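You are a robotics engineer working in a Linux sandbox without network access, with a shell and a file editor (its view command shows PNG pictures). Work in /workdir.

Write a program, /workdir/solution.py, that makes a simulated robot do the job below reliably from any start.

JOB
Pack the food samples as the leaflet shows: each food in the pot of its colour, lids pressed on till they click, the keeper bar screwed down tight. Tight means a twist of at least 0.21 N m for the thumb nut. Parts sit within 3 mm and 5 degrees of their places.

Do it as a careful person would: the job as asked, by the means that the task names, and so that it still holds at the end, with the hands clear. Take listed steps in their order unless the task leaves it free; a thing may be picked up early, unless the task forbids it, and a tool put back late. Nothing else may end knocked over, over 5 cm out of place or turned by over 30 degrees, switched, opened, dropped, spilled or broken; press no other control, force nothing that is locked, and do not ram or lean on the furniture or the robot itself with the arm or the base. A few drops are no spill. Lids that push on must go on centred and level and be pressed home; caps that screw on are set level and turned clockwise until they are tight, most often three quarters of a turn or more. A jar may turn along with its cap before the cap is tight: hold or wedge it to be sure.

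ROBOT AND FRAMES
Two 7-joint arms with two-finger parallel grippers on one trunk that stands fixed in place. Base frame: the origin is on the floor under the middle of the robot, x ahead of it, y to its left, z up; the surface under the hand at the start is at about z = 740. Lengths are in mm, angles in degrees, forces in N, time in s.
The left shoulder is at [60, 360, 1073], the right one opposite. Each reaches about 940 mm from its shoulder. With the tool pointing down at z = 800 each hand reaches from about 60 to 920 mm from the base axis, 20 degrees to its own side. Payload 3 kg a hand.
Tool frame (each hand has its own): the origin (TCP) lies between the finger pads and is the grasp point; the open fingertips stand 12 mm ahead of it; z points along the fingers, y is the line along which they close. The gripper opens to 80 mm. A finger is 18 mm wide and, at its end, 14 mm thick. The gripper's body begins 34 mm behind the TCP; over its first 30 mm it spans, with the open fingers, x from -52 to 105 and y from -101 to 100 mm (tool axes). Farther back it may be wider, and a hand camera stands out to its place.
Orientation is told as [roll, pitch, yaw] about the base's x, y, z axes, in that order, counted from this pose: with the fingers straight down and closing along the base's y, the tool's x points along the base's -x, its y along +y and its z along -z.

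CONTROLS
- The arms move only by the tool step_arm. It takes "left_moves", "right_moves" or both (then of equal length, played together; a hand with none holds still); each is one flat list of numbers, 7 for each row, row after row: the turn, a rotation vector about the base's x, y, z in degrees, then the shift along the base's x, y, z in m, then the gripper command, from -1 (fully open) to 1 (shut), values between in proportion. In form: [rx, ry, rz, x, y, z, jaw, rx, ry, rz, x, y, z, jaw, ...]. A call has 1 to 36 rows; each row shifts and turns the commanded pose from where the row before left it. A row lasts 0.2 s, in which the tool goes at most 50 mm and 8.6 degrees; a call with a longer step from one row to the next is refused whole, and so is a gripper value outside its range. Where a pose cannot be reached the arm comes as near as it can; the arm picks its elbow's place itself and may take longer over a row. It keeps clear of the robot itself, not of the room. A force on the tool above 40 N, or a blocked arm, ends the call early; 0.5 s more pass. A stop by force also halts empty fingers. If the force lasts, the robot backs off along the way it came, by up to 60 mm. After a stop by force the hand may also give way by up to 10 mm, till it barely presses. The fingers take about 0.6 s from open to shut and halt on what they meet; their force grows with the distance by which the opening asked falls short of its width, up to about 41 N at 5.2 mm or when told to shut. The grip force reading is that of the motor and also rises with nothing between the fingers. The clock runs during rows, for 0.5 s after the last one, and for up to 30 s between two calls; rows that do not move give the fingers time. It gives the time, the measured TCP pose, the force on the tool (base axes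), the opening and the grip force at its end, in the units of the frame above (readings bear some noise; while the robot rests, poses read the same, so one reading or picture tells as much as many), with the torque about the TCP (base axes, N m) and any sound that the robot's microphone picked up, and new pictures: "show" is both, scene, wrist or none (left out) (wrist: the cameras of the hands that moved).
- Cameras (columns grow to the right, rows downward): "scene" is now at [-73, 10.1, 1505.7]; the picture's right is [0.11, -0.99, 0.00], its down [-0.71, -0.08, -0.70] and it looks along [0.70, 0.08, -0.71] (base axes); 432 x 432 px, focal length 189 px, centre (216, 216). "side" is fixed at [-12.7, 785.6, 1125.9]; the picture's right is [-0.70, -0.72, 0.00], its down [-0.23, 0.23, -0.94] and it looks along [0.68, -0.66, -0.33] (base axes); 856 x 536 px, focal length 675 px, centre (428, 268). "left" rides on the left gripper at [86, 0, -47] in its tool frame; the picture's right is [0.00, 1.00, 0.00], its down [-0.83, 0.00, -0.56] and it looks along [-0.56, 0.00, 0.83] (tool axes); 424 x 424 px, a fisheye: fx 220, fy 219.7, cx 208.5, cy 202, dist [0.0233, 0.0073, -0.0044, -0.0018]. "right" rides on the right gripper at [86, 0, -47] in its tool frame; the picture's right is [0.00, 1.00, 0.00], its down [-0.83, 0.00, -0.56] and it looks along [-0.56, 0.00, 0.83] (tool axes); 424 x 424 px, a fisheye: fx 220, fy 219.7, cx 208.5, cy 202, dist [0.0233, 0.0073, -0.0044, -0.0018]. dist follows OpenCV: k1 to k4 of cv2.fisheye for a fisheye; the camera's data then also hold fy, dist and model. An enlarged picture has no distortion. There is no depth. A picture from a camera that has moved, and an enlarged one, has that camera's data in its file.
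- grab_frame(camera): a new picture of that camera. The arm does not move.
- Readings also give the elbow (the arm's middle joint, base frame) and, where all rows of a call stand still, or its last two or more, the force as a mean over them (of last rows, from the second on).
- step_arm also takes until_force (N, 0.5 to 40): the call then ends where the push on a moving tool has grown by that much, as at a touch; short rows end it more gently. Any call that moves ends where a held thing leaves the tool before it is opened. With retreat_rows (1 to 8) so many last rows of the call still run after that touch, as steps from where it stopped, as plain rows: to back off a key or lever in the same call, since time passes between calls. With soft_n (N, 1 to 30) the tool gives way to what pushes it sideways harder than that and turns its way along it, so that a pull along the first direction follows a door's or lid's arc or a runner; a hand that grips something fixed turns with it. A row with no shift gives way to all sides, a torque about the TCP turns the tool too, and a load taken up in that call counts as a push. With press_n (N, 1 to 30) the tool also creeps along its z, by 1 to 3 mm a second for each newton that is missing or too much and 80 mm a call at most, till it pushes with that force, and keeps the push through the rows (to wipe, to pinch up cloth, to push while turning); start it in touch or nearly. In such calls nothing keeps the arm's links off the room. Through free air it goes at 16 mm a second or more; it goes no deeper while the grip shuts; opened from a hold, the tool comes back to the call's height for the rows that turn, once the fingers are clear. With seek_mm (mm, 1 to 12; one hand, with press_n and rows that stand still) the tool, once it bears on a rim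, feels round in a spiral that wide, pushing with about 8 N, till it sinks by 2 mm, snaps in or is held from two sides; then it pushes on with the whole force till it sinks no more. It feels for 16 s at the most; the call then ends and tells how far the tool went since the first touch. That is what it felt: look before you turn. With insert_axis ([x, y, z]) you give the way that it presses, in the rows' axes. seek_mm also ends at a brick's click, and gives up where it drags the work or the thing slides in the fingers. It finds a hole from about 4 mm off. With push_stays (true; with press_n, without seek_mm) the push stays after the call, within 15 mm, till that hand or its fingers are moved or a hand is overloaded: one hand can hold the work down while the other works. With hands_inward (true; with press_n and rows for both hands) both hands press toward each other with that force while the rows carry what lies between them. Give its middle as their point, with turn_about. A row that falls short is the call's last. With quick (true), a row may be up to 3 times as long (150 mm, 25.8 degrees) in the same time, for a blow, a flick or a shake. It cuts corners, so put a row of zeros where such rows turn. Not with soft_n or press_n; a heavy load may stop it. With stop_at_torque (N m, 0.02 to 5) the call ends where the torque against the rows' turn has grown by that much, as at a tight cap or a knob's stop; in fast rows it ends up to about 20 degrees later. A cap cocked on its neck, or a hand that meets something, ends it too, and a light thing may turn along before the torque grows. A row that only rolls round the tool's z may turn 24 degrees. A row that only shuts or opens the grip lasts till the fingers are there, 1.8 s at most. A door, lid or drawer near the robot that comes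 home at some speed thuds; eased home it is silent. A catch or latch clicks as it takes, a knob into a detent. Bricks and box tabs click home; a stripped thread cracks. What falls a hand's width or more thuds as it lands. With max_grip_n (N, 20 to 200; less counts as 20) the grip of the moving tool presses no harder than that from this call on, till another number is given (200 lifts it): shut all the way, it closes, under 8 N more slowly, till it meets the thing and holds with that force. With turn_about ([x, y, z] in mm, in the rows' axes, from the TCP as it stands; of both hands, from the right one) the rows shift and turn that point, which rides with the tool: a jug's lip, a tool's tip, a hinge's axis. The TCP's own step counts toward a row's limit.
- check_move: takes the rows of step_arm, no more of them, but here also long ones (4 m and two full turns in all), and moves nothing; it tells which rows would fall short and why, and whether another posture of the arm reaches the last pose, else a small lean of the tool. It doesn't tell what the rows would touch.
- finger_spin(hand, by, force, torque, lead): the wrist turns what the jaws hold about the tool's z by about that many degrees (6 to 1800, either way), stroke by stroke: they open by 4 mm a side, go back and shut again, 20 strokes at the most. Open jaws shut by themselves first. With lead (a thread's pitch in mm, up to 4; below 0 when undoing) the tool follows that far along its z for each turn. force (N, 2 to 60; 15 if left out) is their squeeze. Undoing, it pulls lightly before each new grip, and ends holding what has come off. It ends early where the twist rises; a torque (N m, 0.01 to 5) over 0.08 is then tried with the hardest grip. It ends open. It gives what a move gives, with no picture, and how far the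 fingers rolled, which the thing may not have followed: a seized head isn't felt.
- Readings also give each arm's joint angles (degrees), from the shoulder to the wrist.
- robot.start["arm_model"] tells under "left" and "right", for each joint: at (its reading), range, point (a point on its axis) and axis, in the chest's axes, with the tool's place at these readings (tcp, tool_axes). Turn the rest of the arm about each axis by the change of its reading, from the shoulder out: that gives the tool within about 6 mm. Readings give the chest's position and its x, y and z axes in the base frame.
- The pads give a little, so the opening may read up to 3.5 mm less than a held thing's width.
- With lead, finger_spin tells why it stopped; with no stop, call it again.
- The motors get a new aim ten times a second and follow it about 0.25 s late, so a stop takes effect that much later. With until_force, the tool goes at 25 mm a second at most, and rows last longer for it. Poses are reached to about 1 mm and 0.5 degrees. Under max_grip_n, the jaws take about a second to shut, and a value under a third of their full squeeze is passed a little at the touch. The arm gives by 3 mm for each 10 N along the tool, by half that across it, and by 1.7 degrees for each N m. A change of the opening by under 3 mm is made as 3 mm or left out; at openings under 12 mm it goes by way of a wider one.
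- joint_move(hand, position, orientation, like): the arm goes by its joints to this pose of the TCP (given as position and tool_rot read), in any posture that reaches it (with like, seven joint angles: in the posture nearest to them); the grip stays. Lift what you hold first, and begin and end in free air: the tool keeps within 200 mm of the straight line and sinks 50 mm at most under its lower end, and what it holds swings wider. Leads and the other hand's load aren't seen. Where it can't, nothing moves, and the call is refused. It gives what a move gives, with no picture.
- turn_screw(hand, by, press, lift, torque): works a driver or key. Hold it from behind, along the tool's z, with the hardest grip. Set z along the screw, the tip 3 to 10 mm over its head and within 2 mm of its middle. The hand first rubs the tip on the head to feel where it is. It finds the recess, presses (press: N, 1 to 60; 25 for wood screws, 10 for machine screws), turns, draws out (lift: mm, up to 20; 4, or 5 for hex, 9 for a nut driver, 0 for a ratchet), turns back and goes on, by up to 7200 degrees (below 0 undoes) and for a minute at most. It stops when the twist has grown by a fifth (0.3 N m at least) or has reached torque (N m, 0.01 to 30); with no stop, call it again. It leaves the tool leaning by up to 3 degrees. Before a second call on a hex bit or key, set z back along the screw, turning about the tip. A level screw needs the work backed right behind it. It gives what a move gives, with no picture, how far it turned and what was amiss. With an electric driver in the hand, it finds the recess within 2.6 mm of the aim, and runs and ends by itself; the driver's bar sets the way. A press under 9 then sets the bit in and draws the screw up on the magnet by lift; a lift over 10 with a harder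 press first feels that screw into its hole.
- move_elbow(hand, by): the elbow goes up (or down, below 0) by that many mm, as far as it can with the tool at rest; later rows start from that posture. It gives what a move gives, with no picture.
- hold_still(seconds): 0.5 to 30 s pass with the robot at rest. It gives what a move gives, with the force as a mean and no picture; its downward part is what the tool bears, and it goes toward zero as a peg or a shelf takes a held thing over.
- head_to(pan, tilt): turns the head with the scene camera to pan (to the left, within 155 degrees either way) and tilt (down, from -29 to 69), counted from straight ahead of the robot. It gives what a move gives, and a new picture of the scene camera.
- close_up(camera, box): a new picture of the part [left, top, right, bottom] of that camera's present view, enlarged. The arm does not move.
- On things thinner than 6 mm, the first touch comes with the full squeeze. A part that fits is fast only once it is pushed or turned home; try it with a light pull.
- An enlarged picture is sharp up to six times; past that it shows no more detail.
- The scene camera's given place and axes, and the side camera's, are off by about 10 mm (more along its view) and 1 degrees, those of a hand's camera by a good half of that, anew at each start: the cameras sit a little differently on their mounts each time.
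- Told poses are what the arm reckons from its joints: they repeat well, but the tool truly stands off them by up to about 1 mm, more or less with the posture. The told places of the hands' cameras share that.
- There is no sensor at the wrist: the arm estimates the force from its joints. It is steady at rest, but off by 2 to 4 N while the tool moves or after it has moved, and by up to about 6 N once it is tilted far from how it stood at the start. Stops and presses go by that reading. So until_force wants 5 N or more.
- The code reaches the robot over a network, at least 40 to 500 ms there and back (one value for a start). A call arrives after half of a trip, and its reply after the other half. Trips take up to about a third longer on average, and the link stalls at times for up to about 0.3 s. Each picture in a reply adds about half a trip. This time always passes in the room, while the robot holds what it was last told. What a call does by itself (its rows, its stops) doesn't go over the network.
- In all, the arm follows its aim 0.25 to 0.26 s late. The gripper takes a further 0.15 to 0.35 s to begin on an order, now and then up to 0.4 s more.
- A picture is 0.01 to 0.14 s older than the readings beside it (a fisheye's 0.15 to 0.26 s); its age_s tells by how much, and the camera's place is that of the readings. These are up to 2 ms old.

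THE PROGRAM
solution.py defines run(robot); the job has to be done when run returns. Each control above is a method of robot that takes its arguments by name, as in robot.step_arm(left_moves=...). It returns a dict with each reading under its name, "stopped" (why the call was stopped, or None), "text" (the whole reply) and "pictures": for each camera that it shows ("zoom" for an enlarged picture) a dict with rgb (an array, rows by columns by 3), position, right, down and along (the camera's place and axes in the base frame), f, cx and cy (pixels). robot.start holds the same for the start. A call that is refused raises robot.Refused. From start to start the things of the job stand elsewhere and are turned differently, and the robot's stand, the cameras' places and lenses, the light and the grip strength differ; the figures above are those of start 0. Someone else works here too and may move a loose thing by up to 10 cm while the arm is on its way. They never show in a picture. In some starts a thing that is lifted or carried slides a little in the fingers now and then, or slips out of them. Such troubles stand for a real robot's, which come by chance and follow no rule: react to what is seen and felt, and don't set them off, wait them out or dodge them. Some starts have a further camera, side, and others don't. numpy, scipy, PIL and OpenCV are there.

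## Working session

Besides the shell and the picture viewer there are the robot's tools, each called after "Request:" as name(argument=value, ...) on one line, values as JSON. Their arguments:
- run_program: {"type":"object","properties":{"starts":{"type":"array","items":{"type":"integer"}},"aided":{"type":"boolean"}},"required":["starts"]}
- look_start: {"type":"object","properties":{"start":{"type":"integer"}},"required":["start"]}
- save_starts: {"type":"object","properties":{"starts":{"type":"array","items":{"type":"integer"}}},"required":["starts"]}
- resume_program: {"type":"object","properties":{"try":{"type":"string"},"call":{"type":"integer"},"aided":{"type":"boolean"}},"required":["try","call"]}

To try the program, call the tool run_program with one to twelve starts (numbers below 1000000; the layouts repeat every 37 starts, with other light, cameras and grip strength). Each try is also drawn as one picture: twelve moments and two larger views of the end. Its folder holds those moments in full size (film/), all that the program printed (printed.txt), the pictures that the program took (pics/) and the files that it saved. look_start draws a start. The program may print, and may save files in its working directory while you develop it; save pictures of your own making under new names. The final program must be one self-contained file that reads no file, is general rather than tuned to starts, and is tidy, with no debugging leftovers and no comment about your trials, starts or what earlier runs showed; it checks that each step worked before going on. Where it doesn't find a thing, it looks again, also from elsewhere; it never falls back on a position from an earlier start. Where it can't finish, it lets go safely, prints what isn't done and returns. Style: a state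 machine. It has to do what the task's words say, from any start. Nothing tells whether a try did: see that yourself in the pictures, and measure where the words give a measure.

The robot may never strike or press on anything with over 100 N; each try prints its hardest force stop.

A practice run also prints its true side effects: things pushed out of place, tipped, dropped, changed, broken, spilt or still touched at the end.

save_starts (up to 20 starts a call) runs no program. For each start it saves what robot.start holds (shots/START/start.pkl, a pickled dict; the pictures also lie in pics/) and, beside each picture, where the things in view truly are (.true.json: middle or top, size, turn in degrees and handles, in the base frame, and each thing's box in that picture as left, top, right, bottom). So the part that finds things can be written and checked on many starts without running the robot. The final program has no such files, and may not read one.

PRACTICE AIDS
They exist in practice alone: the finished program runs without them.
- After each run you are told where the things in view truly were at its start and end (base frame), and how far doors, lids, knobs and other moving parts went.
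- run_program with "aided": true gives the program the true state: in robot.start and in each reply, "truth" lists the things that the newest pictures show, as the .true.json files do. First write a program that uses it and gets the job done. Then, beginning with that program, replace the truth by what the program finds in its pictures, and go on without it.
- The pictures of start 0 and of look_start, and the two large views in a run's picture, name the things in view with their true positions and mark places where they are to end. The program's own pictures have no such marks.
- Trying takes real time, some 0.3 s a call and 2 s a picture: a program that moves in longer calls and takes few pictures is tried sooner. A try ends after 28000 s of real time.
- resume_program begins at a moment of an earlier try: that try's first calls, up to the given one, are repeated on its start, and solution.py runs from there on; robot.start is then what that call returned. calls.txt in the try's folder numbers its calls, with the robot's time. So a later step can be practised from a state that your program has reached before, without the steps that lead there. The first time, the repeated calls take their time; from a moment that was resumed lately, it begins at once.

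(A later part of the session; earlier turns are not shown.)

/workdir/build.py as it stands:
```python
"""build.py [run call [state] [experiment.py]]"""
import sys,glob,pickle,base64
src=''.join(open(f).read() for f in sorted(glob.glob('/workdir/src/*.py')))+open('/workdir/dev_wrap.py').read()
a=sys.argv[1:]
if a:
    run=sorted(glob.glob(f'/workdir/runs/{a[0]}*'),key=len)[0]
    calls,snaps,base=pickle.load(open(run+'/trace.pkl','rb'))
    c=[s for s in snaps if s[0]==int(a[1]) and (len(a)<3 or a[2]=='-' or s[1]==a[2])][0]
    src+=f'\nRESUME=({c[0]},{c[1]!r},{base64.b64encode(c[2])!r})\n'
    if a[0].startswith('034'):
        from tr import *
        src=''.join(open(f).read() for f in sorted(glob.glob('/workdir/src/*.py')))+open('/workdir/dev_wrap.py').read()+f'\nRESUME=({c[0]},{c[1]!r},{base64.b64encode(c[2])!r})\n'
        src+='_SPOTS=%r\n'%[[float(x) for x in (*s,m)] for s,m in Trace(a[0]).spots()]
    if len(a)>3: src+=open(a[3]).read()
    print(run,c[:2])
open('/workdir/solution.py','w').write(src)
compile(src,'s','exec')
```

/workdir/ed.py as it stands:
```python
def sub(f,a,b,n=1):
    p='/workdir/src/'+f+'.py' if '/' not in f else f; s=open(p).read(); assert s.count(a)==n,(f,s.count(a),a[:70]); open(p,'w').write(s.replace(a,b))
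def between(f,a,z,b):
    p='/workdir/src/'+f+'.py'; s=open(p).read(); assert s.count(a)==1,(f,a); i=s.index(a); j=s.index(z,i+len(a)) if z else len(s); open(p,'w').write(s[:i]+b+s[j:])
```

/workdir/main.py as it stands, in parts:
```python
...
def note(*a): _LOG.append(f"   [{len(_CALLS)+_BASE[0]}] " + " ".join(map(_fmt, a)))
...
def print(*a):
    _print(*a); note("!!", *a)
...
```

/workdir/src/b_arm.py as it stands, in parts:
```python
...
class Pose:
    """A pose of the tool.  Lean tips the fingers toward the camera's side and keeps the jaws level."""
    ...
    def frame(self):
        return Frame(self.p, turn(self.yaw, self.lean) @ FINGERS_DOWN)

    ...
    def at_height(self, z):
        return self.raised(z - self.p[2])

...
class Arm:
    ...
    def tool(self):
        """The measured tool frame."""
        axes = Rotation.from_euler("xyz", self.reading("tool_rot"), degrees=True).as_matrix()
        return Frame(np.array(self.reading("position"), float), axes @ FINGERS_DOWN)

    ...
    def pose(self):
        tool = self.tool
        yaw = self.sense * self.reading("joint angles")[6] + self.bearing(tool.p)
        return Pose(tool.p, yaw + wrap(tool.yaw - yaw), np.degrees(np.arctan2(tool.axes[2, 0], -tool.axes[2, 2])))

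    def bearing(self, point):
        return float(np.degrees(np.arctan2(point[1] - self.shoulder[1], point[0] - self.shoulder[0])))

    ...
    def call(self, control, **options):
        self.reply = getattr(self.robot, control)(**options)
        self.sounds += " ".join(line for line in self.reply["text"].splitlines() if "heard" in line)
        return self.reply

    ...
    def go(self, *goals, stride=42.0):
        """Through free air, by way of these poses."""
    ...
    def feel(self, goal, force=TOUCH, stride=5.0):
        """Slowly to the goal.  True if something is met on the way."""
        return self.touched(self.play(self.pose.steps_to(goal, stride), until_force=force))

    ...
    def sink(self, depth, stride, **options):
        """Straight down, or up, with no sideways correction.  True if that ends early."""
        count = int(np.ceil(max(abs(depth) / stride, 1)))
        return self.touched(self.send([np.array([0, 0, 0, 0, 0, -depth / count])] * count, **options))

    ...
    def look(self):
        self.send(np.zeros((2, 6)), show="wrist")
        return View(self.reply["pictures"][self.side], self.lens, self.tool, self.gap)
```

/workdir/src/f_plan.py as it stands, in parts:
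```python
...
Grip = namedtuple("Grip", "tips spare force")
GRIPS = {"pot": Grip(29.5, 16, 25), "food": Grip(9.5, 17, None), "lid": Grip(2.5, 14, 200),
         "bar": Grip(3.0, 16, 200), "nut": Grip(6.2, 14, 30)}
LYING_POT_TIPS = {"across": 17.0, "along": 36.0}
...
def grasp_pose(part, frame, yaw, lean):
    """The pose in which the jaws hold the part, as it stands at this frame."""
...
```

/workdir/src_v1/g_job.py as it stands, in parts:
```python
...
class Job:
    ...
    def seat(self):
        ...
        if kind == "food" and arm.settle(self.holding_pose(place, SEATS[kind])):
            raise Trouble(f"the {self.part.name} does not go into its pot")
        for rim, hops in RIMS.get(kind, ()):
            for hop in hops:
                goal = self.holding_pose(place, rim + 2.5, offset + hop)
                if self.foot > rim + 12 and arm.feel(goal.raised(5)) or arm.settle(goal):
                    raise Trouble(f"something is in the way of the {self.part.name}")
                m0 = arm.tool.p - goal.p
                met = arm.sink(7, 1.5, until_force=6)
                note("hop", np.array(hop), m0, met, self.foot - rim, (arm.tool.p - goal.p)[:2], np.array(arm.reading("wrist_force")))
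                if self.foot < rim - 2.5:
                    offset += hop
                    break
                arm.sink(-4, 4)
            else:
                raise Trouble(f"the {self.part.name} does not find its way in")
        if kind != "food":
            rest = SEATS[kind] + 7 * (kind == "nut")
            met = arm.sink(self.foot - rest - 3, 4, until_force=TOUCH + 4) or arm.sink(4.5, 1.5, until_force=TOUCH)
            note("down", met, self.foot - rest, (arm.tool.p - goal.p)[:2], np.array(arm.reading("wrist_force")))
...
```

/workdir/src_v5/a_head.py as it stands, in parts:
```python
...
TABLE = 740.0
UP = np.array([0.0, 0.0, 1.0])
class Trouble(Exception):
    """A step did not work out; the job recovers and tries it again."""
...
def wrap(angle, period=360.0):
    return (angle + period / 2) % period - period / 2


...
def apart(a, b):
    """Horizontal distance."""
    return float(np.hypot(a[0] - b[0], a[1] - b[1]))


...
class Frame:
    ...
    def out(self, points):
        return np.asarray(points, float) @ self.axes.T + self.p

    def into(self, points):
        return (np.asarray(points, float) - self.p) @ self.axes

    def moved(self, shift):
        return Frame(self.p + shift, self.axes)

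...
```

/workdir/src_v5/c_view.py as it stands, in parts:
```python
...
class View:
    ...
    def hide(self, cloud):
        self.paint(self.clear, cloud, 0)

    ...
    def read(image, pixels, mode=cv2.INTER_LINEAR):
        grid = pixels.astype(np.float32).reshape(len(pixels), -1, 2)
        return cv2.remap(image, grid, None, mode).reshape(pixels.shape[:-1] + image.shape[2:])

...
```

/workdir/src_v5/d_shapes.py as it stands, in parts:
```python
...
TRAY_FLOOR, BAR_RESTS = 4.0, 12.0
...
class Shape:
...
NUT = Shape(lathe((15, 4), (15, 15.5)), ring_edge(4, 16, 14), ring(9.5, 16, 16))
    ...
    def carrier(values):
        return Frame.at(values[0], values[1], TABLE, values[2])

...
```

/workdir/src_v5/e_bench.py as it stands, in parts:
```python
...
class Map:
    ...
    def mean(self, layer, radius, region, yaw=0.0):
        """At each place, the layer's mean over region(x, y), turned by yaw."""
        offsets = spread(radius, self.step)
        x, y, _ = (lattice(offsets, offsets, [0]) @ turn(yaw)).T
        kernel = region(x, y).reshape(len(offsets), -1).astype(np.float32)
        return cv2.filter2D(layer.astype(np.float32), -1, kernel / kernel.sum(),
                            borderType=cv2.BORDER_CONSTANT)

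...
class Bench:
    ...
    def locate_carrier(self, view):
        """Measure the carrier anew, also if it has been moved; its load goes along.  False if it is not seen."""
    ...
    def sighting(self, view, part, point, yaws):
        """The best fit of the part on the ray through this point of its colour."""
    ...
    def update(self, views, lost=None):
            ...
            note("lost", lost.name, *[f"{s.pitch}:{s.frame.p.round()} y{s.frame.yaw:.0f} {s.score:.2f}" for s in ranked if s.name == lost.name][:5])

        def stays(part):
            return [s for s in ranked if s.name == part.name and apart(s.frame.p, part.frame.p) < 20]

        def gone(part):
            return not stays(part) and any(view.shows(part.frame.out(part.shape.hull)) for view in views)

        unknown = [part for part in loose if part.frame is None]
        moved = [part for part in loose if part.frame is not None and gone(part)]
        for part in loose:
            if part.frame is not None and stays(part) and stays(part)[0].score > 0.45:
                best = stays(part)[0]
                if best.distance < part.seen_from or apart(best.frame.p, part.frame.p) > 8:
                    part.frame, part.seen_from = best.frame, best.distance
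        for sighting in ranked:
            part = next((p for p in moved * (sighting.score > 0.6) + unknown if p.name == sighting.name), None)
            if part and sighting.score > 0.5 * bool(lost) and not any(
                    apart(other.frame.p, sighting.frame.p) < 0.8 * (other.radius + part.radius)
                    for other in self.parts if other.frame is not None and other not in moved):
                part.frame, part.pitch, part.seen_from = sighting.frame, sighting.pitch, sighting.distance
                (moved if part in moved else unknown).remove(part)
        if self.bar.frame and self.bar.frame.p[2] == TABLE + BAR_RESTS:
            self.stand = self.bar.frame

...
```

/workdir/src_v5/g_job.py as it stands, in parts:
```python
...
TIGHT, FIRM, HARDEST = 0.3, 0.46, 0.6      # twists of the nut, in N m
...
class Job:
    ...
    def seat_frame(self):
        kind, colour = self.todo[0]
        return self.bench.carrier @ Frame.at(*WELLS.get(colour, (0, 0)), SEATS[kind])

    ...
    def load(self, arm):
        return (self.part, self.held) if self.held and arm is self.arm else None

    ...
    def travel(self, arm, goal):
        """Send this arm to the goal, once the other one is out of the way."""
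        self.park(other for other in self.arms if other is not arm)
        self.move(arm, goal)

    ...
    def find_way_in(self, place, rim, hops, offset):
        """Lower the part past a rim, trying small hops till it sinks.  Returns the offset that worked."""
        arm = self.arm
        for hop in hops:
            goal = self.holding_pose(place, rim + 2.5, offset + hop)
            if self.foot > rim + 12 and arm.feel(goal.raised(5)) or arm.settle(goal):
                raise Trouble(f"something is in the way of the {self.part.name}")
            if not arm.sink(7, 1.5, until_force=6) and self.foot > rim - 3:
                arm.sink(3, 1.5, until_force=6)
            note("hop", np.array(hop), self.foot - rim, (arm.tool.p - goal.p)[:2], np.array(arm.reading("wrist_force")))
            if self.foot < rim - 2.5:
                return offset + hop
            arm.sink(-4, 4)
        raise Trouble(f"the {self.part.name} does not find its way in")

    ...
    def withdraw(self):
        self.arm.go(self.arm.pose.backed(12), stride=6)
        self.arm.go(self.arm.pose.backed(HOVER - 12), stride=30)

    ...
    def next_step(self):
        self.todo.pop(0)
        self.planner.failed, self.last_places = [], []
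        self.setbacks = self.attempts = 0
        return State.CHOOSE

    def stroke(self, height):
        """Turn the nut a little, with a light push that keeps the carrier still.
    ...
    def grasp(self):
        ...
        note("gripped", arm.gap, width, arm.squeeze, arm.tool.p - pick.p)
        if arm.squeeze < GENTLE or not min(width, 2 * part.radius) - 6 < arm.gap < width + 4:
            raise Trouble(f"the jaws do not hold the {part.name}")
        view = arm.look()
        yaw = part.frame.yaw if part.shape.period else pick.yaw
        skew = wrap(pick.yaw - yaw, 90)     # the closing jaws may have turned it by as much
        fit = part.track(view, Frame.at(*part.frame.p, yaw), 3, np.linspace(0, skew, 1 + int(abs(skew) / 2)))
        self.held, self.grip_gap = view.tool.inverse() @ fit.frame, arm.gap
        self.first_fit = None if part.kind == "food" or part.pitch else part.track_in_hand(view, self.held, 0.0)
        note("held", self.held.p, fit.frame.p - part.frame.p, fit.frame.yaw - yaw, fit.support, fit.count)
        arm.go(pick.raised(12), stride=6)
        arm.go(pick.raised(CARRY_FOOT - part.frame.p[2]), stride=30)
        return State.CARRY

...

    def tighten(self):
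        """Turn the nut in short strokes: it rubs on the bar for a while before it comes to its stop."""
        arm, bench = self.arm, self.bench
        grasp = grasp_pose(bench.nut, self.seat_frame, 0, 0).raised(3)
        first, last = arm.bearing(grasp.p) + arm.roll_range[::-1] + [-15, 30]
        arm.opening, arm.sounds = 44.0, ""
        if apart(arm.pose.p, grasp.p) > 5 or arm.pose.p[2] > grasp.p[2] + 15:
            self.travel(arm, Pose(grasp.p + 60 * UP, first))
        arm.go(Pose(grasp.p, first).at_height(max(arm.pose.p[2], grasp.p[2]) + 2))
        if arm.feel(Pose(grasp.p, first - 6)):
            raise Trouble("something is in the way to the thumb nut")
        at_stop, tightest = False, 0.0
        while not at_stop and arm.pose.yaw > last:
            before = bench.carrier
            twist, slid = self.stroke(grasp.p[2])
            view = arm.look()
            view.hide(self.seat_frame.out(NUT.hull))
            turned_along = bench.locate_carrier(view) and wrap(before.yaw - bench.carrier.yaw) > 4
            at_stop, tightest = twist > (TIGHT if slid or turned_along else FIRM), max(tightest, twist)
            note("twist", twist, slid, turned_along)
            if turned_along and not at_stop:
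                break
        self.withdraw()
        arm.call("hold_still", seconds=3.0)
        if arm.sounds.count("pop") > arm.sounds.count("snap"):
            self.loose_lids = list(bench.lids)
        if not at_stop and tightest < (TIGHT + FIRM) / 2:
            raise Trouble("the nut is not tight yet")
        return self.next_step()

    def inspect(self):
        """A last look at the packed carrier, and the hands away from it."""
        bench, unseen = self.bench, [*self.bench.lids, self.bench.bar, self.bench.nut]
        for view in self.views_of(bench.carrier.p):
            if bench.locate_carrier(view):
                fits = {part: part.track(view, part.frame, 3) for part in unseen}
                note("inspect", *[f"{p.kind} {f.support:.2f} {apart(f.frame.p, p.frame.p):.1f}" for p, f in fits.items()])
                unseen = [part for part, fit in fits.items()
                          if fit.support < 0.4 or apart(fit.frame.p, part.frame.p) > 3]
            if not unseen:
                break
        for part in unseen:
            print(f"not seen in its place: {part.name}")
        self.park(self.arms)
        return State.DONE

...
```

```bash
cd /workdir && for r in runs/040_start*; do echo $r; grep -A14 "CHOOSE ('nut'" $r/log.txt | grep "gripped\|held\|in hand" ; grep -A200 "CHOOSE ('nut'" $r/log.txt | grep -c hop; done
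```

```text
runs/040_start19
   [492] gripped 29.20 29.94 28.60 [ 0.45 -0.3   0.2 ]
   [493] held [-1.13 -0.22 15.9 ] [1.34 0.4  0.  ] 0.00 1.00 48
   [497] in hand [ 0.75  0.04 -0.46] 1.20 0.98 0.90 49 29.20
1
runs/040_start21
   [515] gripped 28.70 29.94 28.30 [ 0.26  0.08 -0.3 ]
   [516] held [-0.29  0.16 15.4 ] [ 0.58 -0.    0.  ] 0.00 0.73 48
   [520] in hand [-0.64  0.02 -0.11] 0.47 1.00 0.98 49 28.70
3
runs/040_start22
   [544] gripped 28.70 29.94 30.90 [0.01 0.5  0.4 ]
   [545] held [-0.93  0.24 16.1 ] [0.52 1.25 0.  ] 0.00 0.83 48
   [549] in hand [ 0.14 -0.1   0.1 ] 0.15 0.96 0.88 48 28.70
1
runs/040_start23
   [519] gripped 28.80 29.94 28.10 [ 0.23 -0.04  0.5 ]
   [520] held [-0.98 -0.15 16.2 ] [1.19 0.36 0.  ] -0.00 0.91 47
   [524] in hand [ 0.38  0.28 -0.33] 0.25 0.96 0.92 49 28.80
2
runs/040_start26
   [519] gripped 29.30 29.94 32.00 [-0.03  0.55  0.  ]
   [520] held [-1.95  0.4  15.7 ] [ 1.83 -0.13  0.  ] 0.00 1.00 49
   [524] in hand [ 0.52  0.26 -0.23] 0.62 1.00 0.98 50 29.30
1
runs/040_start28
   [503] gripped 28.80 29.94 27.40 [-0.48  0.55 -0.2 ]
   [504] held [-1.09  0.14 15.5 ] [0.6 0.4 0. ] 0.00 0.69 48
   [508] in hand [0.09 0.09 0.04] 0.19 0.98 1.00 51 28.80
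1
runs/040_start29
   [532] gripped 29.50 29.94 26.60 [ 0.65  0.18 -0.5 ]
   [533] held [-0.89 -0.07 15.2 ] [ 1.53 -0.11  0.  ] 0.00 0.89 47
   [537] in hand [0.34 0.08 0.05] 0.65 1.00 0.98 49 29.50
4
runs/040_start30
   [508] gripped 29.40 29.94 28.80 [-0.4  -0.72 -0.1 ]
   [509] held [-0.57  0.34 15.6 ] [ 0.28 -0.8   0.  ] 0.00 0.94 48
   [513] in hand [-0.1  -0.32 -0.03] 0.17 0.94 0.92 50 29.40
1
runs/040_start31
   [503] gripped 28.70 29.94 27.70 [-0.25 -0.57 -0.1 ]
   [504] held [-0.3  -0.77 15.6 ] [-0.38 -1.26  0.  ] 0.00 0.73 48
   [508] in hand [-0.48  0.31  0.25] 0.11 0.96 0.94 49 28.70
4
runs/040_start32
   [544] gripped 28.80 29.94 27.70 [-0.14 -0.38 -0.4 ]
   [545] held [-2.74 -0.08 15.29] [ 2.46 -1.06  0.  ] 0.00 0.88 48
   [549] in hand [0.69 0.17 0.29] 0.52 0.94 1.00 49 28.80
17
runs/040_start33
   [509] gripped 29.10 29.94 27.10 [ 0.66 -0.33  0.7 ]
   [510] held [-0.22  0.01 16.4 ] [ 0.78 -0.28  0.  ] -0.00 0.81 48
   [514] in hand [-0.34 -0.05 -0.12] 0.34 0.98 0.96 48 29.10
1
runs/040_start82
0
```

```bash
cd /workdir && cat > t29.py <<'E'
import re,glob,numpy as np,sys
def vec(s): return np.array([float(x) for x in s.split()])
for kind in ('thumb nut','lid',' pot','bar'):
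  rows=[]
  for r in sorted(sum((glob.glob(f'runs/{p}_start*') for p in sys.argv[1:]),[])):
    L=open(r+'/log.txt').read().splitlines(); cur=None
    for l in L:
        if ' plan ' in l:
            m=re.findall(r'y(-?\d+) l(-?\d+)',l); cur=dict(py=float(m[0][0]),y=float(m[1][0]),n=0,lean=m[1][1]) if kind in l else None
        if cur is None: continue
        v=re.findall(r'\[([^\]]*)\]',l)
        if ' held ' in l and '!!' not in l and '<<' not in l: cur['held']=vec(v[1]); d=vec(v[2]); a=np.radians(cur['py']); cur['dx']=-(d[0]*np.cos(a)+d[1]*np.sin(a))
        if ' hop ' in l: cur['n']+=1; cur['hop']=vec(v[1])[:2]; cur['sl']=vec(v[2])
        if '] down ' in l and 'held' in cur:
            a=np.radians(cur['y']); X=-np.array([np.cos(a),np.sin(a)]); Y=np.array([-np.sin(a),np.cos(a)]); o=cur['hop']+cur['sl']
            rows.append((cur['held'][0],cur['held'][1],cur['dx'],o@X,o@Y,cur['n']))
            if kind=='thumb nut' or cur['n']>1+(kind=='bar'): print(kind,r[-9:],cur['lean'],np.round(rows[-1],2))
  R=np.array(rows); print(kind,len(R),'mean',R.mean(0).round(2),'sd',R.std(0).round(2),'slope o~dx',np.polyfit(R[:,2],R[:,3],1).round(2),'slope oy~hy',np.polyfit(R[:,1],R[:,4],1).round(2))
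E
python3 t29.py 040 034
```

```text
thumb nut 4_start38 0 [-1.08  0.83 -0.76 -0.85  0.49  1.  ]
thumb nut 4_start39 0 [-1.84 -0.03 -1.75 -1.1   0.35  1.  ]
thumb nut 4_start40 0 [-2.6   0.53 -1.79 -1.25 -0.    1.  ]
thumb nut 4_start47 0 [-2.39 -0.08 -1.5  -1.1  -0.13  1.  ]
thumb nut 4_start48 0 [-1.45  0.6  -1.78 -1.45  0.27  2.  ]
thumb nut 4_start49 0 [-0.54  0.01 -1.15 -0.61  0.7   1.  ]
thumb nut 4_start50 0 [-1.12  0.45 -0.93 -1.45  0.11  1.  ]
thumb nut 4_start55 0 [-1.17 -0.18 -0.41 -0.74 -0.42  1.  ]
thumb nut 4_start61 0 [-2.52  0.04 -2.22 -0.76  0.41  1.  ]
thumb nut 4_start72 0 [-0.71 -0.52 -0.74 -0.53 -0.27  1.  ]
thumb nut 0_start19 0 [-1.13 -0.22 -1.23 -0.81 -0.24  1.  ]
thumb nut 0_start21 0 [-0.29  0.16 -0.41  0.93  0.25  3.  ]
thumb nut 0_start22 0 [-0.93  0.24 -1.25  0.14 -0.06  1.  ]
thumb nut 0_start23 0 [-0.98 -0.15 -1.21 -1.59 -0.27  2.  ]
thumb nut 0_start26 0 [-1.95  0.4  -1.65 -0.93 -0.28  1.  ]
thumb nut 0_start28 0 [-1.09  0.14 -0.48  0.38  0.11  1.  ]
thumb nut 0_start29 0 [-0.89 -0.07 -1.51  0.56 -0.26  4.  ]
thumb nut 0_start30 0 [-0.57  0.34 -0.76 -0.35  0.13  1.  ]
thumb nut 0_start31 0 [-0.3  -0.77 -0.3   0.67 -0.31  4.  ]
thumb nut 0_start32 0 [-2.74 -0.08 -2.65 -3.09 -0.75 17.  ]
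thumb nut 0_start33 0 [-0.22  0.01 -0.54 -0.19 -0.21  1.  ]
thumb nut 21 mean [-1.26  0.08 -1.19 -0.67 -0.02  2.24] sd [0.77 0.36 0.63 0.89 0.34 3.44] slope o~dx [0.96 0.47] slope oy~hy [ 0.46 -0.06]
lid 4_start39 0 [-2.19  0.2  -1.6  -0.15  0.9   2.  ]
lid 4_start39 0 [ 0.09 -0.43 -0.39 -0.77 -0.49  2.  ]
lid 4_start72 0 [-1.4  -0.27 -1.44 -0.78  1.48  2.  ]
lid 136 mean [-0.5   0.06 -0.59 -0.09 -0.01  1.02] sd [0.95 0.32 0.85 0.39 0.43 0.15] slope o~dx [ 0.07 -0.05] slope oy~hy [-0.04 -0.01]
 pot 4_start39 0 [-0.35  0.09 -0.22 -0.99 -1.33  4.  ]
 pot 4_start47 0 [ 0.61  0.47  0.24 -0.57 -0.09  2.  ]
 pot 0_start33 0 [-0.37 -0.1  -0.08 -0.16 -1.18  3.  ]
 pot 139 mean [ 0.16  0.13 -0.29 -0.08 -0.05  1.04] sd [1.81 0.33 0.27 0.37 0.37 0.31] slope o~dx [0.34 0.02] slope oy~hy [-0.08 -0.04]
bar 4_start39 0 [-0.41  0.19 -0.16  0.26  0.06  4.  ]
bar 4_start47 0 [-0.9   0.31 -0.8  -0.19  0.83 11.  ]
bar 4_start48 0 [ 0.59  0.27 -0.13 -0.15 -0.06  5.  ]
bar 4_start49 0 [-1.81  0.55 -1.28 -0.81  0.3  13.  ]
bar 0_start22 0 [ 0.06  0.2  -0.12  0.13  0.37 10.  ]
bar 0_start26 -6 [-0.65  0.77 -1.81  0.09  0.06  4.  ]
bar 0_start30 0 [-0.5   0.18  0.   -0.35 -0.63  6.  ]
bar 21 mean [-0.42  0.36 -0.57 -0.04  0.04  3.86] sd [0.71 0.2  0.59 0.33 0.34 3.28] slope o~dx [-0.01 -0.04] slope oy~hy [-0.12  0.08]
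```

```bash
cd /workdir && for r in runs/040_start*; do echo $r $(grep "\] spin" $r/log.txt | awk '{s+=$3} END {print s}'); grep -A200 "TIGHTEN" $r/log.txt | grep "stroke\|twist " | sed 's/ *\[[0-9]*\] //' | paste - - | python3 -c "
import sys,re
for l in sys.stdin:
    m=re.match(r'stroke (\S+) \[(.*)\] (\S+) (\S+) (\d+) (\d+)\s+twist (\S+) (\w+) (\w+)',l)
    if m: print('  %s/%.2f%s%s p%s'%(m[7],max(map(float,m[2].split())),'S'*(m[8]=='True'),'T'*(m[9]=='True'),m[5]),end='')
print()"; done
```

```text
runs/040_start19 2057
  0.23/0.24 p0  0.23/0.37 p0  0.29/0.22 p0  0.28/0.30 p0  0.40/0.48 p0  0.36/0.38S p5
runs/040_start21 2085
  0.10/0.26 p0  0.03/-0.06 p0  0.25/0.33 p0  0.38/0.53 p0  0.36/0.35 p0  0.38/0.44S p0
runs/040_start22 2097
  0.12/0.14 p0  0.22/0.32 p0  0.28/0.37 p0  0.46/0.48 p0  0.34/0.40S p2
runs/040_start23 2088
  0.14/0.18 p0  0.16/0.21 p0  0.25/0.33 p0  0.24/0.23 p0  0.36/0.36 p0  0.38/0.50 p6  0.35/0.36S p9
runs/040_start26 2108
  0.14/0.18 p0  0.26/0.22 p0  0.22/0.22 p0  0.42/0.47 p6  0.48/0.56S p8
runs/040_start28 2100
  0.19/0.22 p0  0.09/0.05 p0  0.30/0.30 p0  0.34/0.30 p0  0.38/0.47S p5
runs/040_start29 2088
  0.20/0.19 p0  0.22/0.28 p0  0.14/0.17S p0  0.24/0.37 p0  0.46/0.50 p0  0.32/0.42S p8
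runs/040_start30 2078
  0.10/0.17 p0  0.22/0.28 p0  0.26/0.15 p0  0.30/0.36 p0  0.29/0.31S p0  0.49/0.53S p10
runs/040_start31 2078
  0.20/0.28 p0  0.19/0.24 p0  0.24/0.26 p0  0.30/0.29 p0  0.50/0.63 p5
runs/040_start32 2104
  0.19/0.26S p0  0.27/0.24 p0  0.37/0.56 p0  0.37/0.55 p0  0.43/0.40 p6  0.27/0.29S p12  0.37/0.50S p16
runs/040_start33 2063
  0.12/0.17 p0  0.17/0.22 p0  0.20/0.26 p0  0.22/0.32 p0  0.28/0.27S p0  0.28/0.24 p5  0.28/0.30S p9  0.33/0.28S p14
runs/040_start82
```

```bash
cd /workdir && python3 - <<'E'
from ed import *
sub('f_plan','Grip(6.2, 14, 30)','Grip(6.5, 14, 30)')
between('g_job','    def tighten(self):','    def inspect(self):','''    def tighten(self):
        """Turn the nut in short strokes.  It rubs on the bar for a while, so two signs of its stop are wanted."""
        arm, bench = self.arm, self.bench
        grasp = grasp_pose(bench.nut, self.seat_frame, 0, 0)
        first, last = arm.bearing(grasp.p) + arm.roll_range[::-1] + [-15, 30]
        arm.opening, arm.sounds = 44.0, ""
        if apart(arm.pose.p, grasp.p) > 5 or arm.pose.p[2] > grasp.p[2] + 15:
            self.travel(arm, Pose(grasp.p + 60 * UP, first))
        over_pins = max(arm.pose.p[2], grasp.p[2] + 5)
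        arm.go(arm.pose.at_height(over_pins), Pose(grasp.p, first).at_height(over_pins))
        if arm.feel(Pose(grasp.p, first - 6)):
            raise Trouble("something is in the way to the thumb nut")
        signs, tightest = 0, 0.0
        while signs < 2 and arm.pose.yaw > last:
            before, pops = bench.carrier, arm.sounds.count("pop")
            twist, slid = self.stroke(grasp.p[2])
            view = arm.look()
            view.hide(self.seat_frame.out(NUT.hull))
            turned_along = bench.locate_carrier(view) and wrap(before.yaw - bench.carrier.yaw) > 4
            tightest = max(tightest, twist)
            note("twist", twist, slid, turned_along)
            if tightest > TIGHT:
                signs += sum([slid or turned_along or twist > FIRM, twist > HARDEST - 0.05,
                              arm.sounds.count("pop") > pops])
            elif turned_along:
                break
        self.withdraw()
        arm.call("hold_still", seconds=3.0)
        if arm.sounds.count("pop") > arm.sounds.count("snap"):
            self.loose_lids = list(bench.lids)
        if not signs:
            raise Trouble("the nut is not tight yet")
        return self.next_step()

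''')
sub('g_job','''        self.first_fit = None if part.kind == "food"''','''        if part.kind == "nut":              # the jaws hide much of it, and shift it only along their own line
            self.held = self.held.moved(0.7 * (view.tool.into(part.frame.p) - self.held.p) * [1, 0, 0])
        self.first_fit = None if part.kind == "food"''')
sub('g_job','''            if not arm.sink(7, 1.5, until_force=6) and self.foot > rim - 3:
                arm.sink(3, 1.5, until_force=6)
''','''            met = arm.sink(7, 1.5, until_force=6)
            if self.foot > rim - 3 and (not met or self.foot < rim - 1.5):
                arm.sink(6, 1.5, until_force=12 if met else 6)
''')
E
grep -B2 -A22 "CHOOSE ('bar'" runs/040_start22/log.txt | grep -c . ; grep -A60 "CHOOSE ('bar'" runs/040_start22/log.txt | grep "hop\|<<\|!!\|down" | head -30;  grep -A60 "CHOOSE ('bar'" runs/034_start49/log.txt | grep "hop\|<<\|!!\|down" | head -30
```

```text
25
   [486] hop [0. 0. 0.] -4.70 [-0.2  -0.18] [ 0.9 -2.5 -0.8]
   [490] << step_arm stopped in row 5 (right hand): the force on the tool changed by as much as was asked; the commanded pose now lies on the row's line, as far along as the tool got
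   [490] hop [0. 0. 0.] -2.20 [-0.3   0.12] [ 0.2 -1.   0.1]
   [495] << step_arm stopped in row 5 (right hand): the force on the tool changed by as much as was asked; the commanded pose now lies on the row's line, as far along as the tool got
   [495] hop [0.  0.  1.2] -0.90 [0.11 0.92] [-3.3 -3.3  1.3]
   [500] << step_arm stopped in row 5 (right hand): the force on the tool changed by as much as was asked; the commanded pose now lies on the row's line, as far along as the tool got
   [500] hop [ 0.   0.  -1.2] -1.00 [ 0.1  -0.58] [-0.5 -1.4  0.3]
   [505] << step_arm stopped in row 5 (right hand): the force on the tool changed by as much as was asked; the commanded pose now lies on the row's line, as far along as the tool got
   [505] hop [0.  0.  2.4] -0.50 [ 0.31 -0.39] [ 1.1 -2.1  0.5]
   [509] << step_arm stopped in row 5 (right hand): the force on the tool changed by as much as was asked; the commanded pose now lies on the row's line, as far along as the tool got
   [509] hop [ 0.   0.  -2.4] -0.60 [0.4  0.33] [ 0.9 -1.5  0.8]
   [514] << step_arm stopped in row 5 (right hand): the force on the tool changed by as much as was asked; the commanded pose now lies on the row's line, as far along as the tool got
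   [514] hop [0.  0.  3.6] -0.80 [-0.79  0.61] [ 0.3 -2.3  0.3]
   [519] << step_arm stopped in row 4 (right hand): the force on the tool changed by as much as was asked; the commanded pose now lies on the row's line, as far along as the tool got
   [519] hop [ 0.   0.  -3.6] -0.50 [ 0.   -0.07] [-0.4 -2.  -1.2]
   [520] !! seat: the keeper bar does not find its way in
   [529] hop [0. 0. 0.] -4.40 [-0.07 -0.13] [ 0.6 -1.5 -1.3]
   [531] hop [0. 0. 0.] -4.60 [-0.37 -0.13] [ 2.  -1.5  0. ]
   [533] << step_arm stopped in row 5 (right hand): the force on the tool changed by as much as was asked; the commanded pose now lies on the row's line, as far along as the tool got
   [533] down 0.50 [ 2.  -2.6  0.3]
   [554] hop [0. 0. 0.] -3.90 [-0.07 -0.14] [-0.1 -1.5  0. ]
   [556] down 0.70 [-2.  -1.9  5.1]
   [479] << move_elbow None right hand out of reach, approached as far as the arm can: row 1
   [497] << step_arm stopped in row 5 (right hand): the force on the tool changed by as much as was asked; the commanded pose now lies on the row's line, as far along as the tool got
   [497] hop [0. 0. 0.] 0.20 [0.3 0.6] [-2.  -1.7  2.6]
   [502] << step_arm stopped in row 5 (right hand): the force on the tool changed by as much as was asked; the commanded pose now lies on the row's line, as far along as the tool got
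   [502] hop [1.04 0.6  0.  ] 0.20 [ 0.76 -0.1 ] [-0.6  0.3  2. ]
   [505] << step_arm stopped in row 5 (right hand): the force on the tool changed by as much as was asked; the commanded pose now lies on the row's line, as far along as the tool got
   [505] hop [0.  1.2 0. ] 0.30 [0.2 0.3] [-0.3 -1.3  2.4]
   [510] << step_arm stopped in row 5 (right hand): the force on the tool changed by as much as was asked; the commanded pose now lies on the row's line, as far along as the tool got
   [510] hop [-1.04  0.6   0.  ] 0.10 [0.64 0.6 ] [-0.9  1.   1.5]
   [515] << step_arm stopped in row 5 (right hand): the force on the tool changed by as much as was asked; the commanded pose now lies on the row's line, as far along as the tool got
   [515] hop [-1.04 -0.6   0.  ] 0.30 [0.84 1.1 ] [-1.5 -1.   1.9]
   [518] << step_arm stopped in row 5 (right hand): the force on the tool changed by as much as was asked; the commanded pose now lies on the row's line, as far along as the tool got
   [518] hop [-0.  -1.2  0. ] 0.10 [0.4 0.2] [-1.2  0.5  1.5]
   [523] << step_arm stopped in row 5 (right hand): the force on the tool changed by as much as was asked; the commanded pose now lies on the row's line, as far along as the tool got
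   [523] hop [ 1.04 -0.6   0.  ] 0.01 [ 0.66 -1.2 ] [ 0.8  1.6 -0.4]
   [528] << step_arm stopped in row 5 (right hand): the force on the tool changed by as much as was asked; the commanded pose now lies on the row's line, as far along as the tool got
   [528] hop [2.32 0.62 0.  ] 0.09 [ 0.38 -0.02] [0.7 0.4 0.1]
   [531] << step_arm stopped in row 5 (right hand): the force on the tool changed by as much as was asked; the commanded pose now lies on the row's line, as far along as the tool got
   [531] hop [1.7 1.7 0. ] 0.10 [0.3 0.2] [-0.1  0.8 -0.1]
   [536] << step_arm stopped in row 5 (right hand): the force on the tool changed by as much as was asked; the commanded pose now lies on the row's line, as far along as the tool got
   [536] hop [0.62 2.32 0.  ] 0.20 [0.58 0.88] [-0.7 -0.9  1.3]
   [541] << step_arm stopped in row 5 (right hand): the force on the tool changed by as much as was asked; the commanded pose now lies on the row's line, as far along as the tool got
   [541] hop [-0.62  2.32  0.  ] -0.19 [ 0.42 -0.12] [-1.5  0.1  1.3]
   [546] hop [-1.7  1.7  0. ] -4.71 [-0.01 -0.1 ] [-0.5  1.1  0.4]
   [550] hop [0. 0. 0.] -4.30 [-0.31  0.8 ] [0.3 0.2 0.1]
   [552] down -0.00 [-2.1 -0.5  6.1]
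```

```bash
cd /workdir && grep -n "rice\|!!" runs/040_start29/log.txt | cut -c1-230; python3 -c "
import json
t=json.load(open('shots/29/pics/000_scene.true.json')) if __import__('os').path.exists('shots/29/pics/000_scene.true.json') else None
print(str(t)[:300])"; ls shots/29 shots/29/*; sed -n 1,60p src/c_view.py
```

```text
174:   [205] plan rice 0 left 0.62 <[367.   7. 762.] y0 l0> <[713. 216. 806.] y-10 l0> None
176:   [207] sight rice [372.53   8.99 740.  ] [5.69 2.01 0.  ] -0.00 False
177:   [207] !! approach: the rice is not where it was
181:   [210] plan rice 0 left 0.71 <[283.  -3. 762.] y0 l0> <[713. 216. 806.] y-10 l0> None
183:   [212] sight rice [281.01   5.65 740.  ] [-2.46  8.31  0.  ] -0.00 False
184:   [212] !! approach: the rice is not where it was
188:   [215] plan rice 0 left 0.78 <[208.  33. 762.] y0 l0> <[713. 216. 806.] y-10 l0> None
190:   [217] sight rice [218.38  34.77 740.  ] [10.29  2.08  0.  ] -0.00 False
191:   [217] !! approach: the rice is not where it was
197:   [230] lost rice 90:[ 492. -251.  744.] y34 0.74 0:[ 179. -109.  740.] y-0 0.43 90:[293. 162. 740.] y83 0.35 0:[289. 102. 740.] y-0 0.30 90:[ 178. -107.  740.] y-48 0.29
198:   [237] lost rice 90:[ 495. -253.  744.] y15 1.18 0:[ 497. -253.  744.] y-0 1.16 0:[ 179. -109.  740.] y-0 0.43 90:[293. 162. 740.] y83 0.35 0:[ 292. -420.  740.] y-0 0.33
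200:   [237] plan rice 90 left 2.67 <[ 495. -253.  766.] y15 l0> <[713. 216. 806.] y-90 l0> None
203:   [241] sight rice [ 494.01 -253.92  744.  ] [-0.92 -0.58  0.  ] -1.53 True
206:   [243] sight rice [ 492.34 -253.58  744.  ] [-1.67  0.34  0.  ] -8.38 True
470:   [522] !! grasp: the thumb nut is not where it was
{'time_s': 0.0, 'things': [{'name': 'sample carrier', 'centre': [667.0, 135.0, 782.0], 'size': [250.0, 188.0, 84.0], 'yaw': -90.0, 'tilt': 0, 'foot_top_z': [740.0, 824.0], 'box': [194, 197, 237, 224]}, {'name': 'white sample pot', 'centre': [865.0, 464.0, 762.0], 'size': [50.0, 50.0, 45.0], 'yaw': -
shots/29/start.pkl

shots/29:
pics
start.pkl

shots/29/pics:
000_left.json
000_left.png
000_left.true.json
000_right.json
000_right.png
000_right.true.json
000_scene.json
000_scene.png
000_scene.true.json
000_side.json
000_side.png
000_side.true.json

# ---------------------------------------------------------------- pictures

TABLE_COLOUR = np.array([164.0, 155.0, 140.0], np.float32)
FISHEYE_RADIUS = 228
TINTS = {       # ranges of hue, saturation and value, with the table balanced to TABLE_COLOUR
    "red": ((-25, 11), (0.3, 1), (35, 999)), "inside red": ((-15, 10), (0.4, 1), (25, 130)),
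    "orange": ((11, 31), (0.45, 1), (130, 999)), "inside orange": ((12, 29), (0.6, 1), (58, 150)),
    "brown": ((5, 35), (0.27, 1), (12, 145)), "inside brown": ((5, 35), (0.3, 1), (8, 58)),
    "yellow": ((35, 66), (0.3, 1), (90, 999)), "inside yellow": ((32, 52), (0.5, 1), (40, 150)),
    "green": ((70, 165), (0.22, 1), (40, 999)), "inside green": ((95, 160), (0.3, 1), (20, 110)),
    "white": ((-40, 320), (0, 0.095), (160, 999)), "inside white": ((-40, 320), (0, 0.11), (50, 128)),
    "rim red": ((-15, 10), (0.4, 1), (50, 999)), "rim orange": ((12, 30), (0.58, 1), (80, 999)),
    "rim brown": ((5, 35), (0.25, 0.56), (35, 125)), "rim yellow": ((35, 56), (0.5, 1), (80, 999)),
    "rim green": ((95, 160), (0.3, 1), (40, 999)), "rim white": ((-40, 320), (0, 0.085), (100, 999)),
    "blue": ((200, 235), (0.38, 1), (70, 999)), "brass": ((28, 62), (0.3, 1), (50, 999)),
    "rice": ((-30, 200), (0, 0.115), (140, 999)), "slate": ((190, 260), (0.08, 0.5), (25, 135)),
    "table": ((21, 53), (0.09, 0.22), (80, 999))}


def tinted(rgb, colour):
    hsv = cv2.cvtColor(np.ascontiguousarray(rgb, np.float32).reshape(-1, 1, 3), cv2.COLOR_RGB2HSV)[:, 0]
    hsv[:, 0] = (hsv[:, 0] + 40) % 360 - 40
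    low, high = np.array(TINTS[colour]).T
    return ((hsv >= low) & (hsv <= high)).all(1).reshape(rgb.shape[:-1])


@dataclass
class Lens:
    """What has been learnt about a camera: mounting error and colour cast."""
    error: np.ndarray = field(default_factory=lambda: np.zeros(7))   # shift, turn, focal %
    gain: np.ndarray = None


class View:
    """A picture of a hand camera, with the means to measure in it."""

    def __init__(self, picture, lens, tool, gap):
        self.lens, self.tool, self.gap = lens, tool, gap
        self.raw = picture["rgb"].astype(np.float32)
        left, _, right = np.linalg.svd(np.stack([picture[k] for k in ("right", "down", "along")], 1))
        self.told = Frame(np.array(picture["position"], float), left @ right)
        self.focal = np.array([picture["f"], picture.get("fy", picture["f"])])
        self.centre = np.array([picture["cx"], picture["cy"]]) - 0.5
        self.bend = np.array(picture["dist"], float)
        self.refresh()

    def mount(self, error):
        self.eye = self.told @ Frame(error[:3], Rotation.from_rotvec(error[3:6], degrees=True).as_matrix())
        self.scale = self.focal * (1 + error[6] / 100)

    def refresh(self):
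        """Take up the lens's present data and mask what the hand itself hides."""
        self.mount(self.lens.error)
        self.clear = np.zeros(self.raw.shape[:2], np.uint8)
        cv2.circle(self.clear, tuple(int(c) for c in self.centre), FISHEYE_RADIUS, 1, -1)
        self.clear[:3] = self.clear[:, :3] = self.clear[:, -3:] = 0
        for low, high in finger_boxes(self.gap):
            self.hide(self.tool.out(lattice(*zip(low, high))))
        body = self.project(self.tool.out(lattice([21], np.linspace(-130, 130, 27), [-33])))
```

```bash
cd /workdir && python3 - <<'E'
from ed import *
sub('e_bench','''            part = next((p for p in moved * (sighting.score > 0.6) + unknown if p.name == sighting.name), None)
            if part and sighting.score > 0.5 * bool(lost) and not any(
''','''            part = next((p for p in moved + unknown if p.name == sighting.name and credible(sighting, p)), None)
            if part and not any(
''')
sub('e_bench','''        unknown = [part for part in loose if part.frame is None]
''','''        def credible(sighting, part):
            if part.frame:
                return sighting.score > 0.6
            if lost and part.name == lost.name:
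                return sighting.score > 0.5
            return sighting.score > 0.5 * bool(lost) and (
                part.kind != "food" or sighting.frame.p[2] == TABLE + TRAY_FLOOR)

        unknown = [part for part in loose if part.frame is None]
''')
E
python3 build.py && grep -n "frame.p\[2\] ==" src/*.py; sed -n 125,193p src/d_shapes.py; (time BAR=1 python3 t11.py > t11bar2.txt) 2>&1 | grep real; diff <(sed 's/ [0-9]*s$//' t11bar.txt) <(sed 's/ [0-9]*s$//' t11bar2.txt)
```

```text
src/e_bench.py:392:            score *= (1.0 if frame.p[2] == TABLE + TRAY_FLOOR else 0.7) * (0.8 if part.pitch else 1.0)
src/e_bench.py:448:                part.kind != "food" or sighting.frame.p[2] == TABLE + TRAY_FLOOR)
src/e_bench.py:464:        if self.bar.frame and self.bar.frame.p[2] == TABLE + BAR_RESTS:
    """The frame near the guess at which the shape's edges are best backed by the picture."""
    step = 1.2 * blur * np.linalg.norm(guess.p - view.eye.p) / view.focal[0]
    shifts = lattice(spread(reach, step), spread(reach, step), depths)
    shifts = shifts[np.hypot(shifts[:, 0], shifts[:, 1]) < reach + step] @ guess.axes.T
    best, found = -1.0, guess
    for angle in turns:
        frame = Frame(guess.p, guess.axes @ turn(angle))
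        _, points, tangents = edges_of(view, shape, frame)
        score, seen = view.edge_score(points, tangents, shifts, blur)
        score = score / (seen + 0.3 * len(points))
        if score.max() > best:
            best, found = score.max(), frame.moved(shifts[score.argmax()])
    return found


def refine(view, shape, guess, slack, reaches=(2.5, 1.5, 1.5), agree=0.8):
    """Fit the shape's edges to a fraction of a pixel.

    slack: how far it may be off in its own x, y, z, roll, pitch and yaw; 0 keeps that one fixed.
    """
    slack = np.array(slack, float)
    basis, state = np.diag(slack)[slack > 0], np.zeros((slack > 0).sum())
    for reach in reaches:
        local, points, tangents = edges_of(view, shape, nudged(guess, state @ basis))
        found, normals, contrast = view.edges(points, tangents, reach)
        clear = contrast > 5

        def misses(values):
            pixels = view.project(nudged(guess, values @ basis).out(local[clear]))
            return np.concatenate([((pixels - found[clear]) * normals[clear]).sum(1), 0.3 * values])

        result = least_squares(misses, state, loss="cauchy", f_scale=reach / 4, max_nfev=25)
        state = result.x
    count = int((contrast > 0).sum())
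    agreeing = (np.abs(result.fun[:clear.sum()]) < agree).sum()
    return Fit(nudged(guess, state @ basis), agreeing / max(count, 0.3 * len(local)), count)


def calibrate(lens, views, fits):
    """Solve the camera's mounting error from views of the carrier, each with its own fit of it.

    Returns the carrier's frame and the median miss in pixels.
    """
    def carrier(values):
        return Frame.at(values[0], values[1], TABLE, values[2])

    state = np.array([*fits[0].p[:2], fits[0].yaw, *lens.error])
    doubt = np.array([15, 15, 15, 0.7, 0.7, 0.7, 0.4])
    for reach in (2.0, 2.0, 1.5):
        seen = []
        for view, frame in zip(views, fits):
            local, points, tangents = edges_of(view, CARRIER, frame)
            found, normals, contrast = view.edges(points, tangents, reach)
            seen.append([rows[contrast > 8] for rows in (local, found, normals)])

        def misses(values):
            parts = []
            for view, (local, found, normals) in zip(views, seen):
                view.mount(values[3:])
                parts.append(((view.project(carrier(values).out(local)) - found) * normals).sum(1))
            return np.concatenate(parts + [0.6 * values[3:] / doubt])

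        for scale in (4.0, 0.4):
            state = least_squares(misses, state, loss="cauchy", f_scale=scale).x
        miss = float(np.median(np.abs(misses(state))))
        fits = [carrier(state)] * len(views)
    lens.error = state[3:]
    return carrier(state), miss

real	0m7.561s
```

```bash
cd /workdir && wc -l t11bar2.txt; grep -c NONE t11bar2.txt; cat x6.py; grep -n "^\[52[0-9]\]\|^\[43[0-9]\]" runs/040_start82/log.txt; python3 build.py 040_start82 527 APPROACH x6.py
```

```text
37 t11bar2.txt
0
def experiment(j,s):
    Job.inspect=lambda self: State.DONE
    j.todo=j.todo[:1]; j.run(s)
379:[432] CHECK  t=911
382:[433] CHOOSE ('lid', 'green') t=912
383:[433] APPROACH  t=912
385:[433] RECOVER  t=912
386:[433] CHOOSE ('lid', 'green') t=912
387:[433] APPROACH  t=912
391:[435] GRASP  t=922
426:[521] APPROACH  t=1127
428:[521] RECOVER  t=1127
429:[521] CHOOSE ('lid', 'yellow') t=1127
430:[521] SEARCH  t=1127
432:[527] APPROACH  t=1144
434:[527] RECOVER  t=1144
435:[527] CHOOSE ('lid', 'yellow') t=1144
436:[527] SEARCH  t=1144
/workdir/runs/040_start82 (527, 'APPROACH')
```

Request:
resume_program(try="runs/040_start82", call=527)

```text
start 82: the program ran to its end; ended at 1243 s after 46 calls; force stops 0; side effects: none; picture: runs/043_start82/film.png
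truly, at the start (base frame, mm): sample carrier middle [663.0, -7.0, 782.0], turned -92.0 degrees; white sample pot middle [798.0, 380.0, 762.0], turned -176.0 degrees; rice ball middle [582.0, -359.0, 756.0], turned -72.0 degrees; brown sample pot middle [532.0, 185.0, 762.0], turned -6.0 degrees; chicken bite middle [647.0, -282.0, 755.0], turned -58.0 degrees; orange sample pot middle [711.0, 197.0, 762.0], turned 159.0 degrees; carrot round middle [573.0, -215.0, 755.0], turned -86.0 degrees; yellow sample pot middle [512.0, 26.0, 762.0], turned -64.0 degrees; small corn round middle [578.0, -287.0, 754.0], turned -79.0 degrees; green sample pot middle [840.0, 294.0, 762.0], turned -5.0 degrees; chayote cube middle [643.0, -210.0, 755.0], turned -65.0 degrees; red sample pot middle [724.0, 285.0, 762.0], turned -137.0 degrees; watermelon cube middle [652.0, -354.0, 755.0], turned -51.0 degrees; keeper bar middle [837.0, -264.0, 757.0], turned -84.0 degrees; pot lid middle [534.0, 309.0, 747.0], turned -35.0 degrees; pot lid middle [557.0, 459.0, 747.0], turned 73.0 degrees
truly, at the end (base frame, mm): sample carrier middle [663.0, -7.0, 782.0], turned -92.0 degrees; white sample pot middle [712.0, 72.0, 769.0], turned -147.0 degrees; rice ball middle [708.0, 71.0, 763.0], turned -65.0 degrees; brown sample pot middle [708.0, -8.0, 769.0], turned 13.0 degrees; chicken bite middle [706.0, -7.0, 762.0], turned -77.0 degrees; orange sample pot middle [707.0, -91.0, 769.0], turned 169.0 degrees; carrot round middle [705.0, -90.0, 762.0], turned -103.0 degrees; yellow sample pot middle [620.0, 75.0, 769.0], turned -30.0 degrees; small corn round middle [618.0, 75.0, 761.0], turned -76.0 degrees; green sample pot middle [616.0, -6.0, 769.0], turned -115.0 degrees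; chayote cube middle [615.0, -5.0, 762.0], turned -2.0 degrees; red sample pot middle [615.0, -89.0, 769.0], turned -141.0 degrees; watermelon cube middle [614.0, -89.0, 762.0], turned -93.0 degrees; keeper bar middle [837.0, -264.0, 757.0], turned -84.0 degrees; pot lid middle [712.0, 72.0, 790.0], turned -6.0 degrees; pot lid middle [616.0, -6.0, 790.0], turned 36.0 degrees
```

```bash
cd /workdir && cut -c1-170 runs/043_start82/log.txt | grep -v "force on the tool changed"; python3 build.py 040_start32 536 CHOOSE
```

```text
[527] APPROACH  t=0
   [527] plan lid 0 left 44.44 <[926. 360. 758.] y-195 l36> <[791. 307. 758.] y-135 l36> [794. 310. 740.]
   [529] score 0.97
   [529] sight lid [929.8  358.83 740.  ] [-0.01 -0.01  0.  ] -0.00 True
[529] GRASP  t=1155
   [531] support 1.00 96
   [531] sight lid [929.53 359.04 740.  ] [-0.27  0.21  0.  ] -0.00 True
   [534] gripped 56.20 57.08 39.20 [ 0.04  0.2  -0.3 ]
   [535] held [-7.27  0.01 16.46] [-0.31  0.23  0.  ] 360.00 0.92 84
[537] CARRY  t=1171
   [538] << move_elbow None left hand out of reach, approached as far as the arm can: row 1
   [540] in hand [ 0.69 -0.14 -0.16] 0.15 0.90 1.00 84 56.20
[540] SET_DOWN  t=1177
   [542] set down -0.10 [-0.9  1.3  4.2]
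   [543] released [-0.4  1.8  1.2] 72.40 heard: snap
[545] APPROACH  t=1189
   [545] plan lid 0 left 1.38 <[794. 309. 755.] y-30 l0> <[620.  76. 798.] y-32 l0> None
   [546] << move_elbow None left hand out of reach, approached as far as the arm can: row 1
   [548] score 1.00
   [548] sight lid [794.6  309.73 740.  ] [0. 0. 0.] -0.00 True
[548] GRASP  t=1199
   [550] support 0.78 96
   [550] sight lid [794.7  309.76 740.  ] [0.09 0.03 0.  ] -0.00 True
   [553] gripped 55.90 57.08 39.40 [ 0.3   0.64 -0.3 ]
   [554] held [ 0.1   0.23 14.7 ] [0.2  0.87 0.  ] 0.00 0.57 82
[556] CARRY  t=1215
   [558] in hand [ 0.51 -0.17  0.13] 0.03 0.80 0.77 82 55.90
   [558] carrier 4 [-0.04 -0.41  0.  ] 0.07 0.70 282
[558] SEAT  t=1219
   [563] hop [0. 0. 0.] -4.40 [ 0.49 -0.33] [0.1 1.  1.1]
   [565] down 0.10 [-1.5  1.8  6.6]
[565] PRESS  t=1230
   [566] press 1.00 [-2.7  1.6  9. ] 
   [567] press 0.90 [-2.5  2.3 11.6] 
   [568] << step_arm None heard: snap
   [568] press 0.10 [-4.3  1.4 13.4] heard: snap
   [570] released [-0.8  0.9  1.2] 64.80 heard: snap
[572] CHECK  t=1241
   [573] carrier 4 [0.07 0.04 0.  ] -0.13 0.67 541
   [573] check lid [ 0.66 -0.37  0.  ] 0.97
[573] CHOOSE  t=1242
[573] INSPECT  t=1242
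/workdir/runs/040_start32 (536, 'CHOOSE')
```

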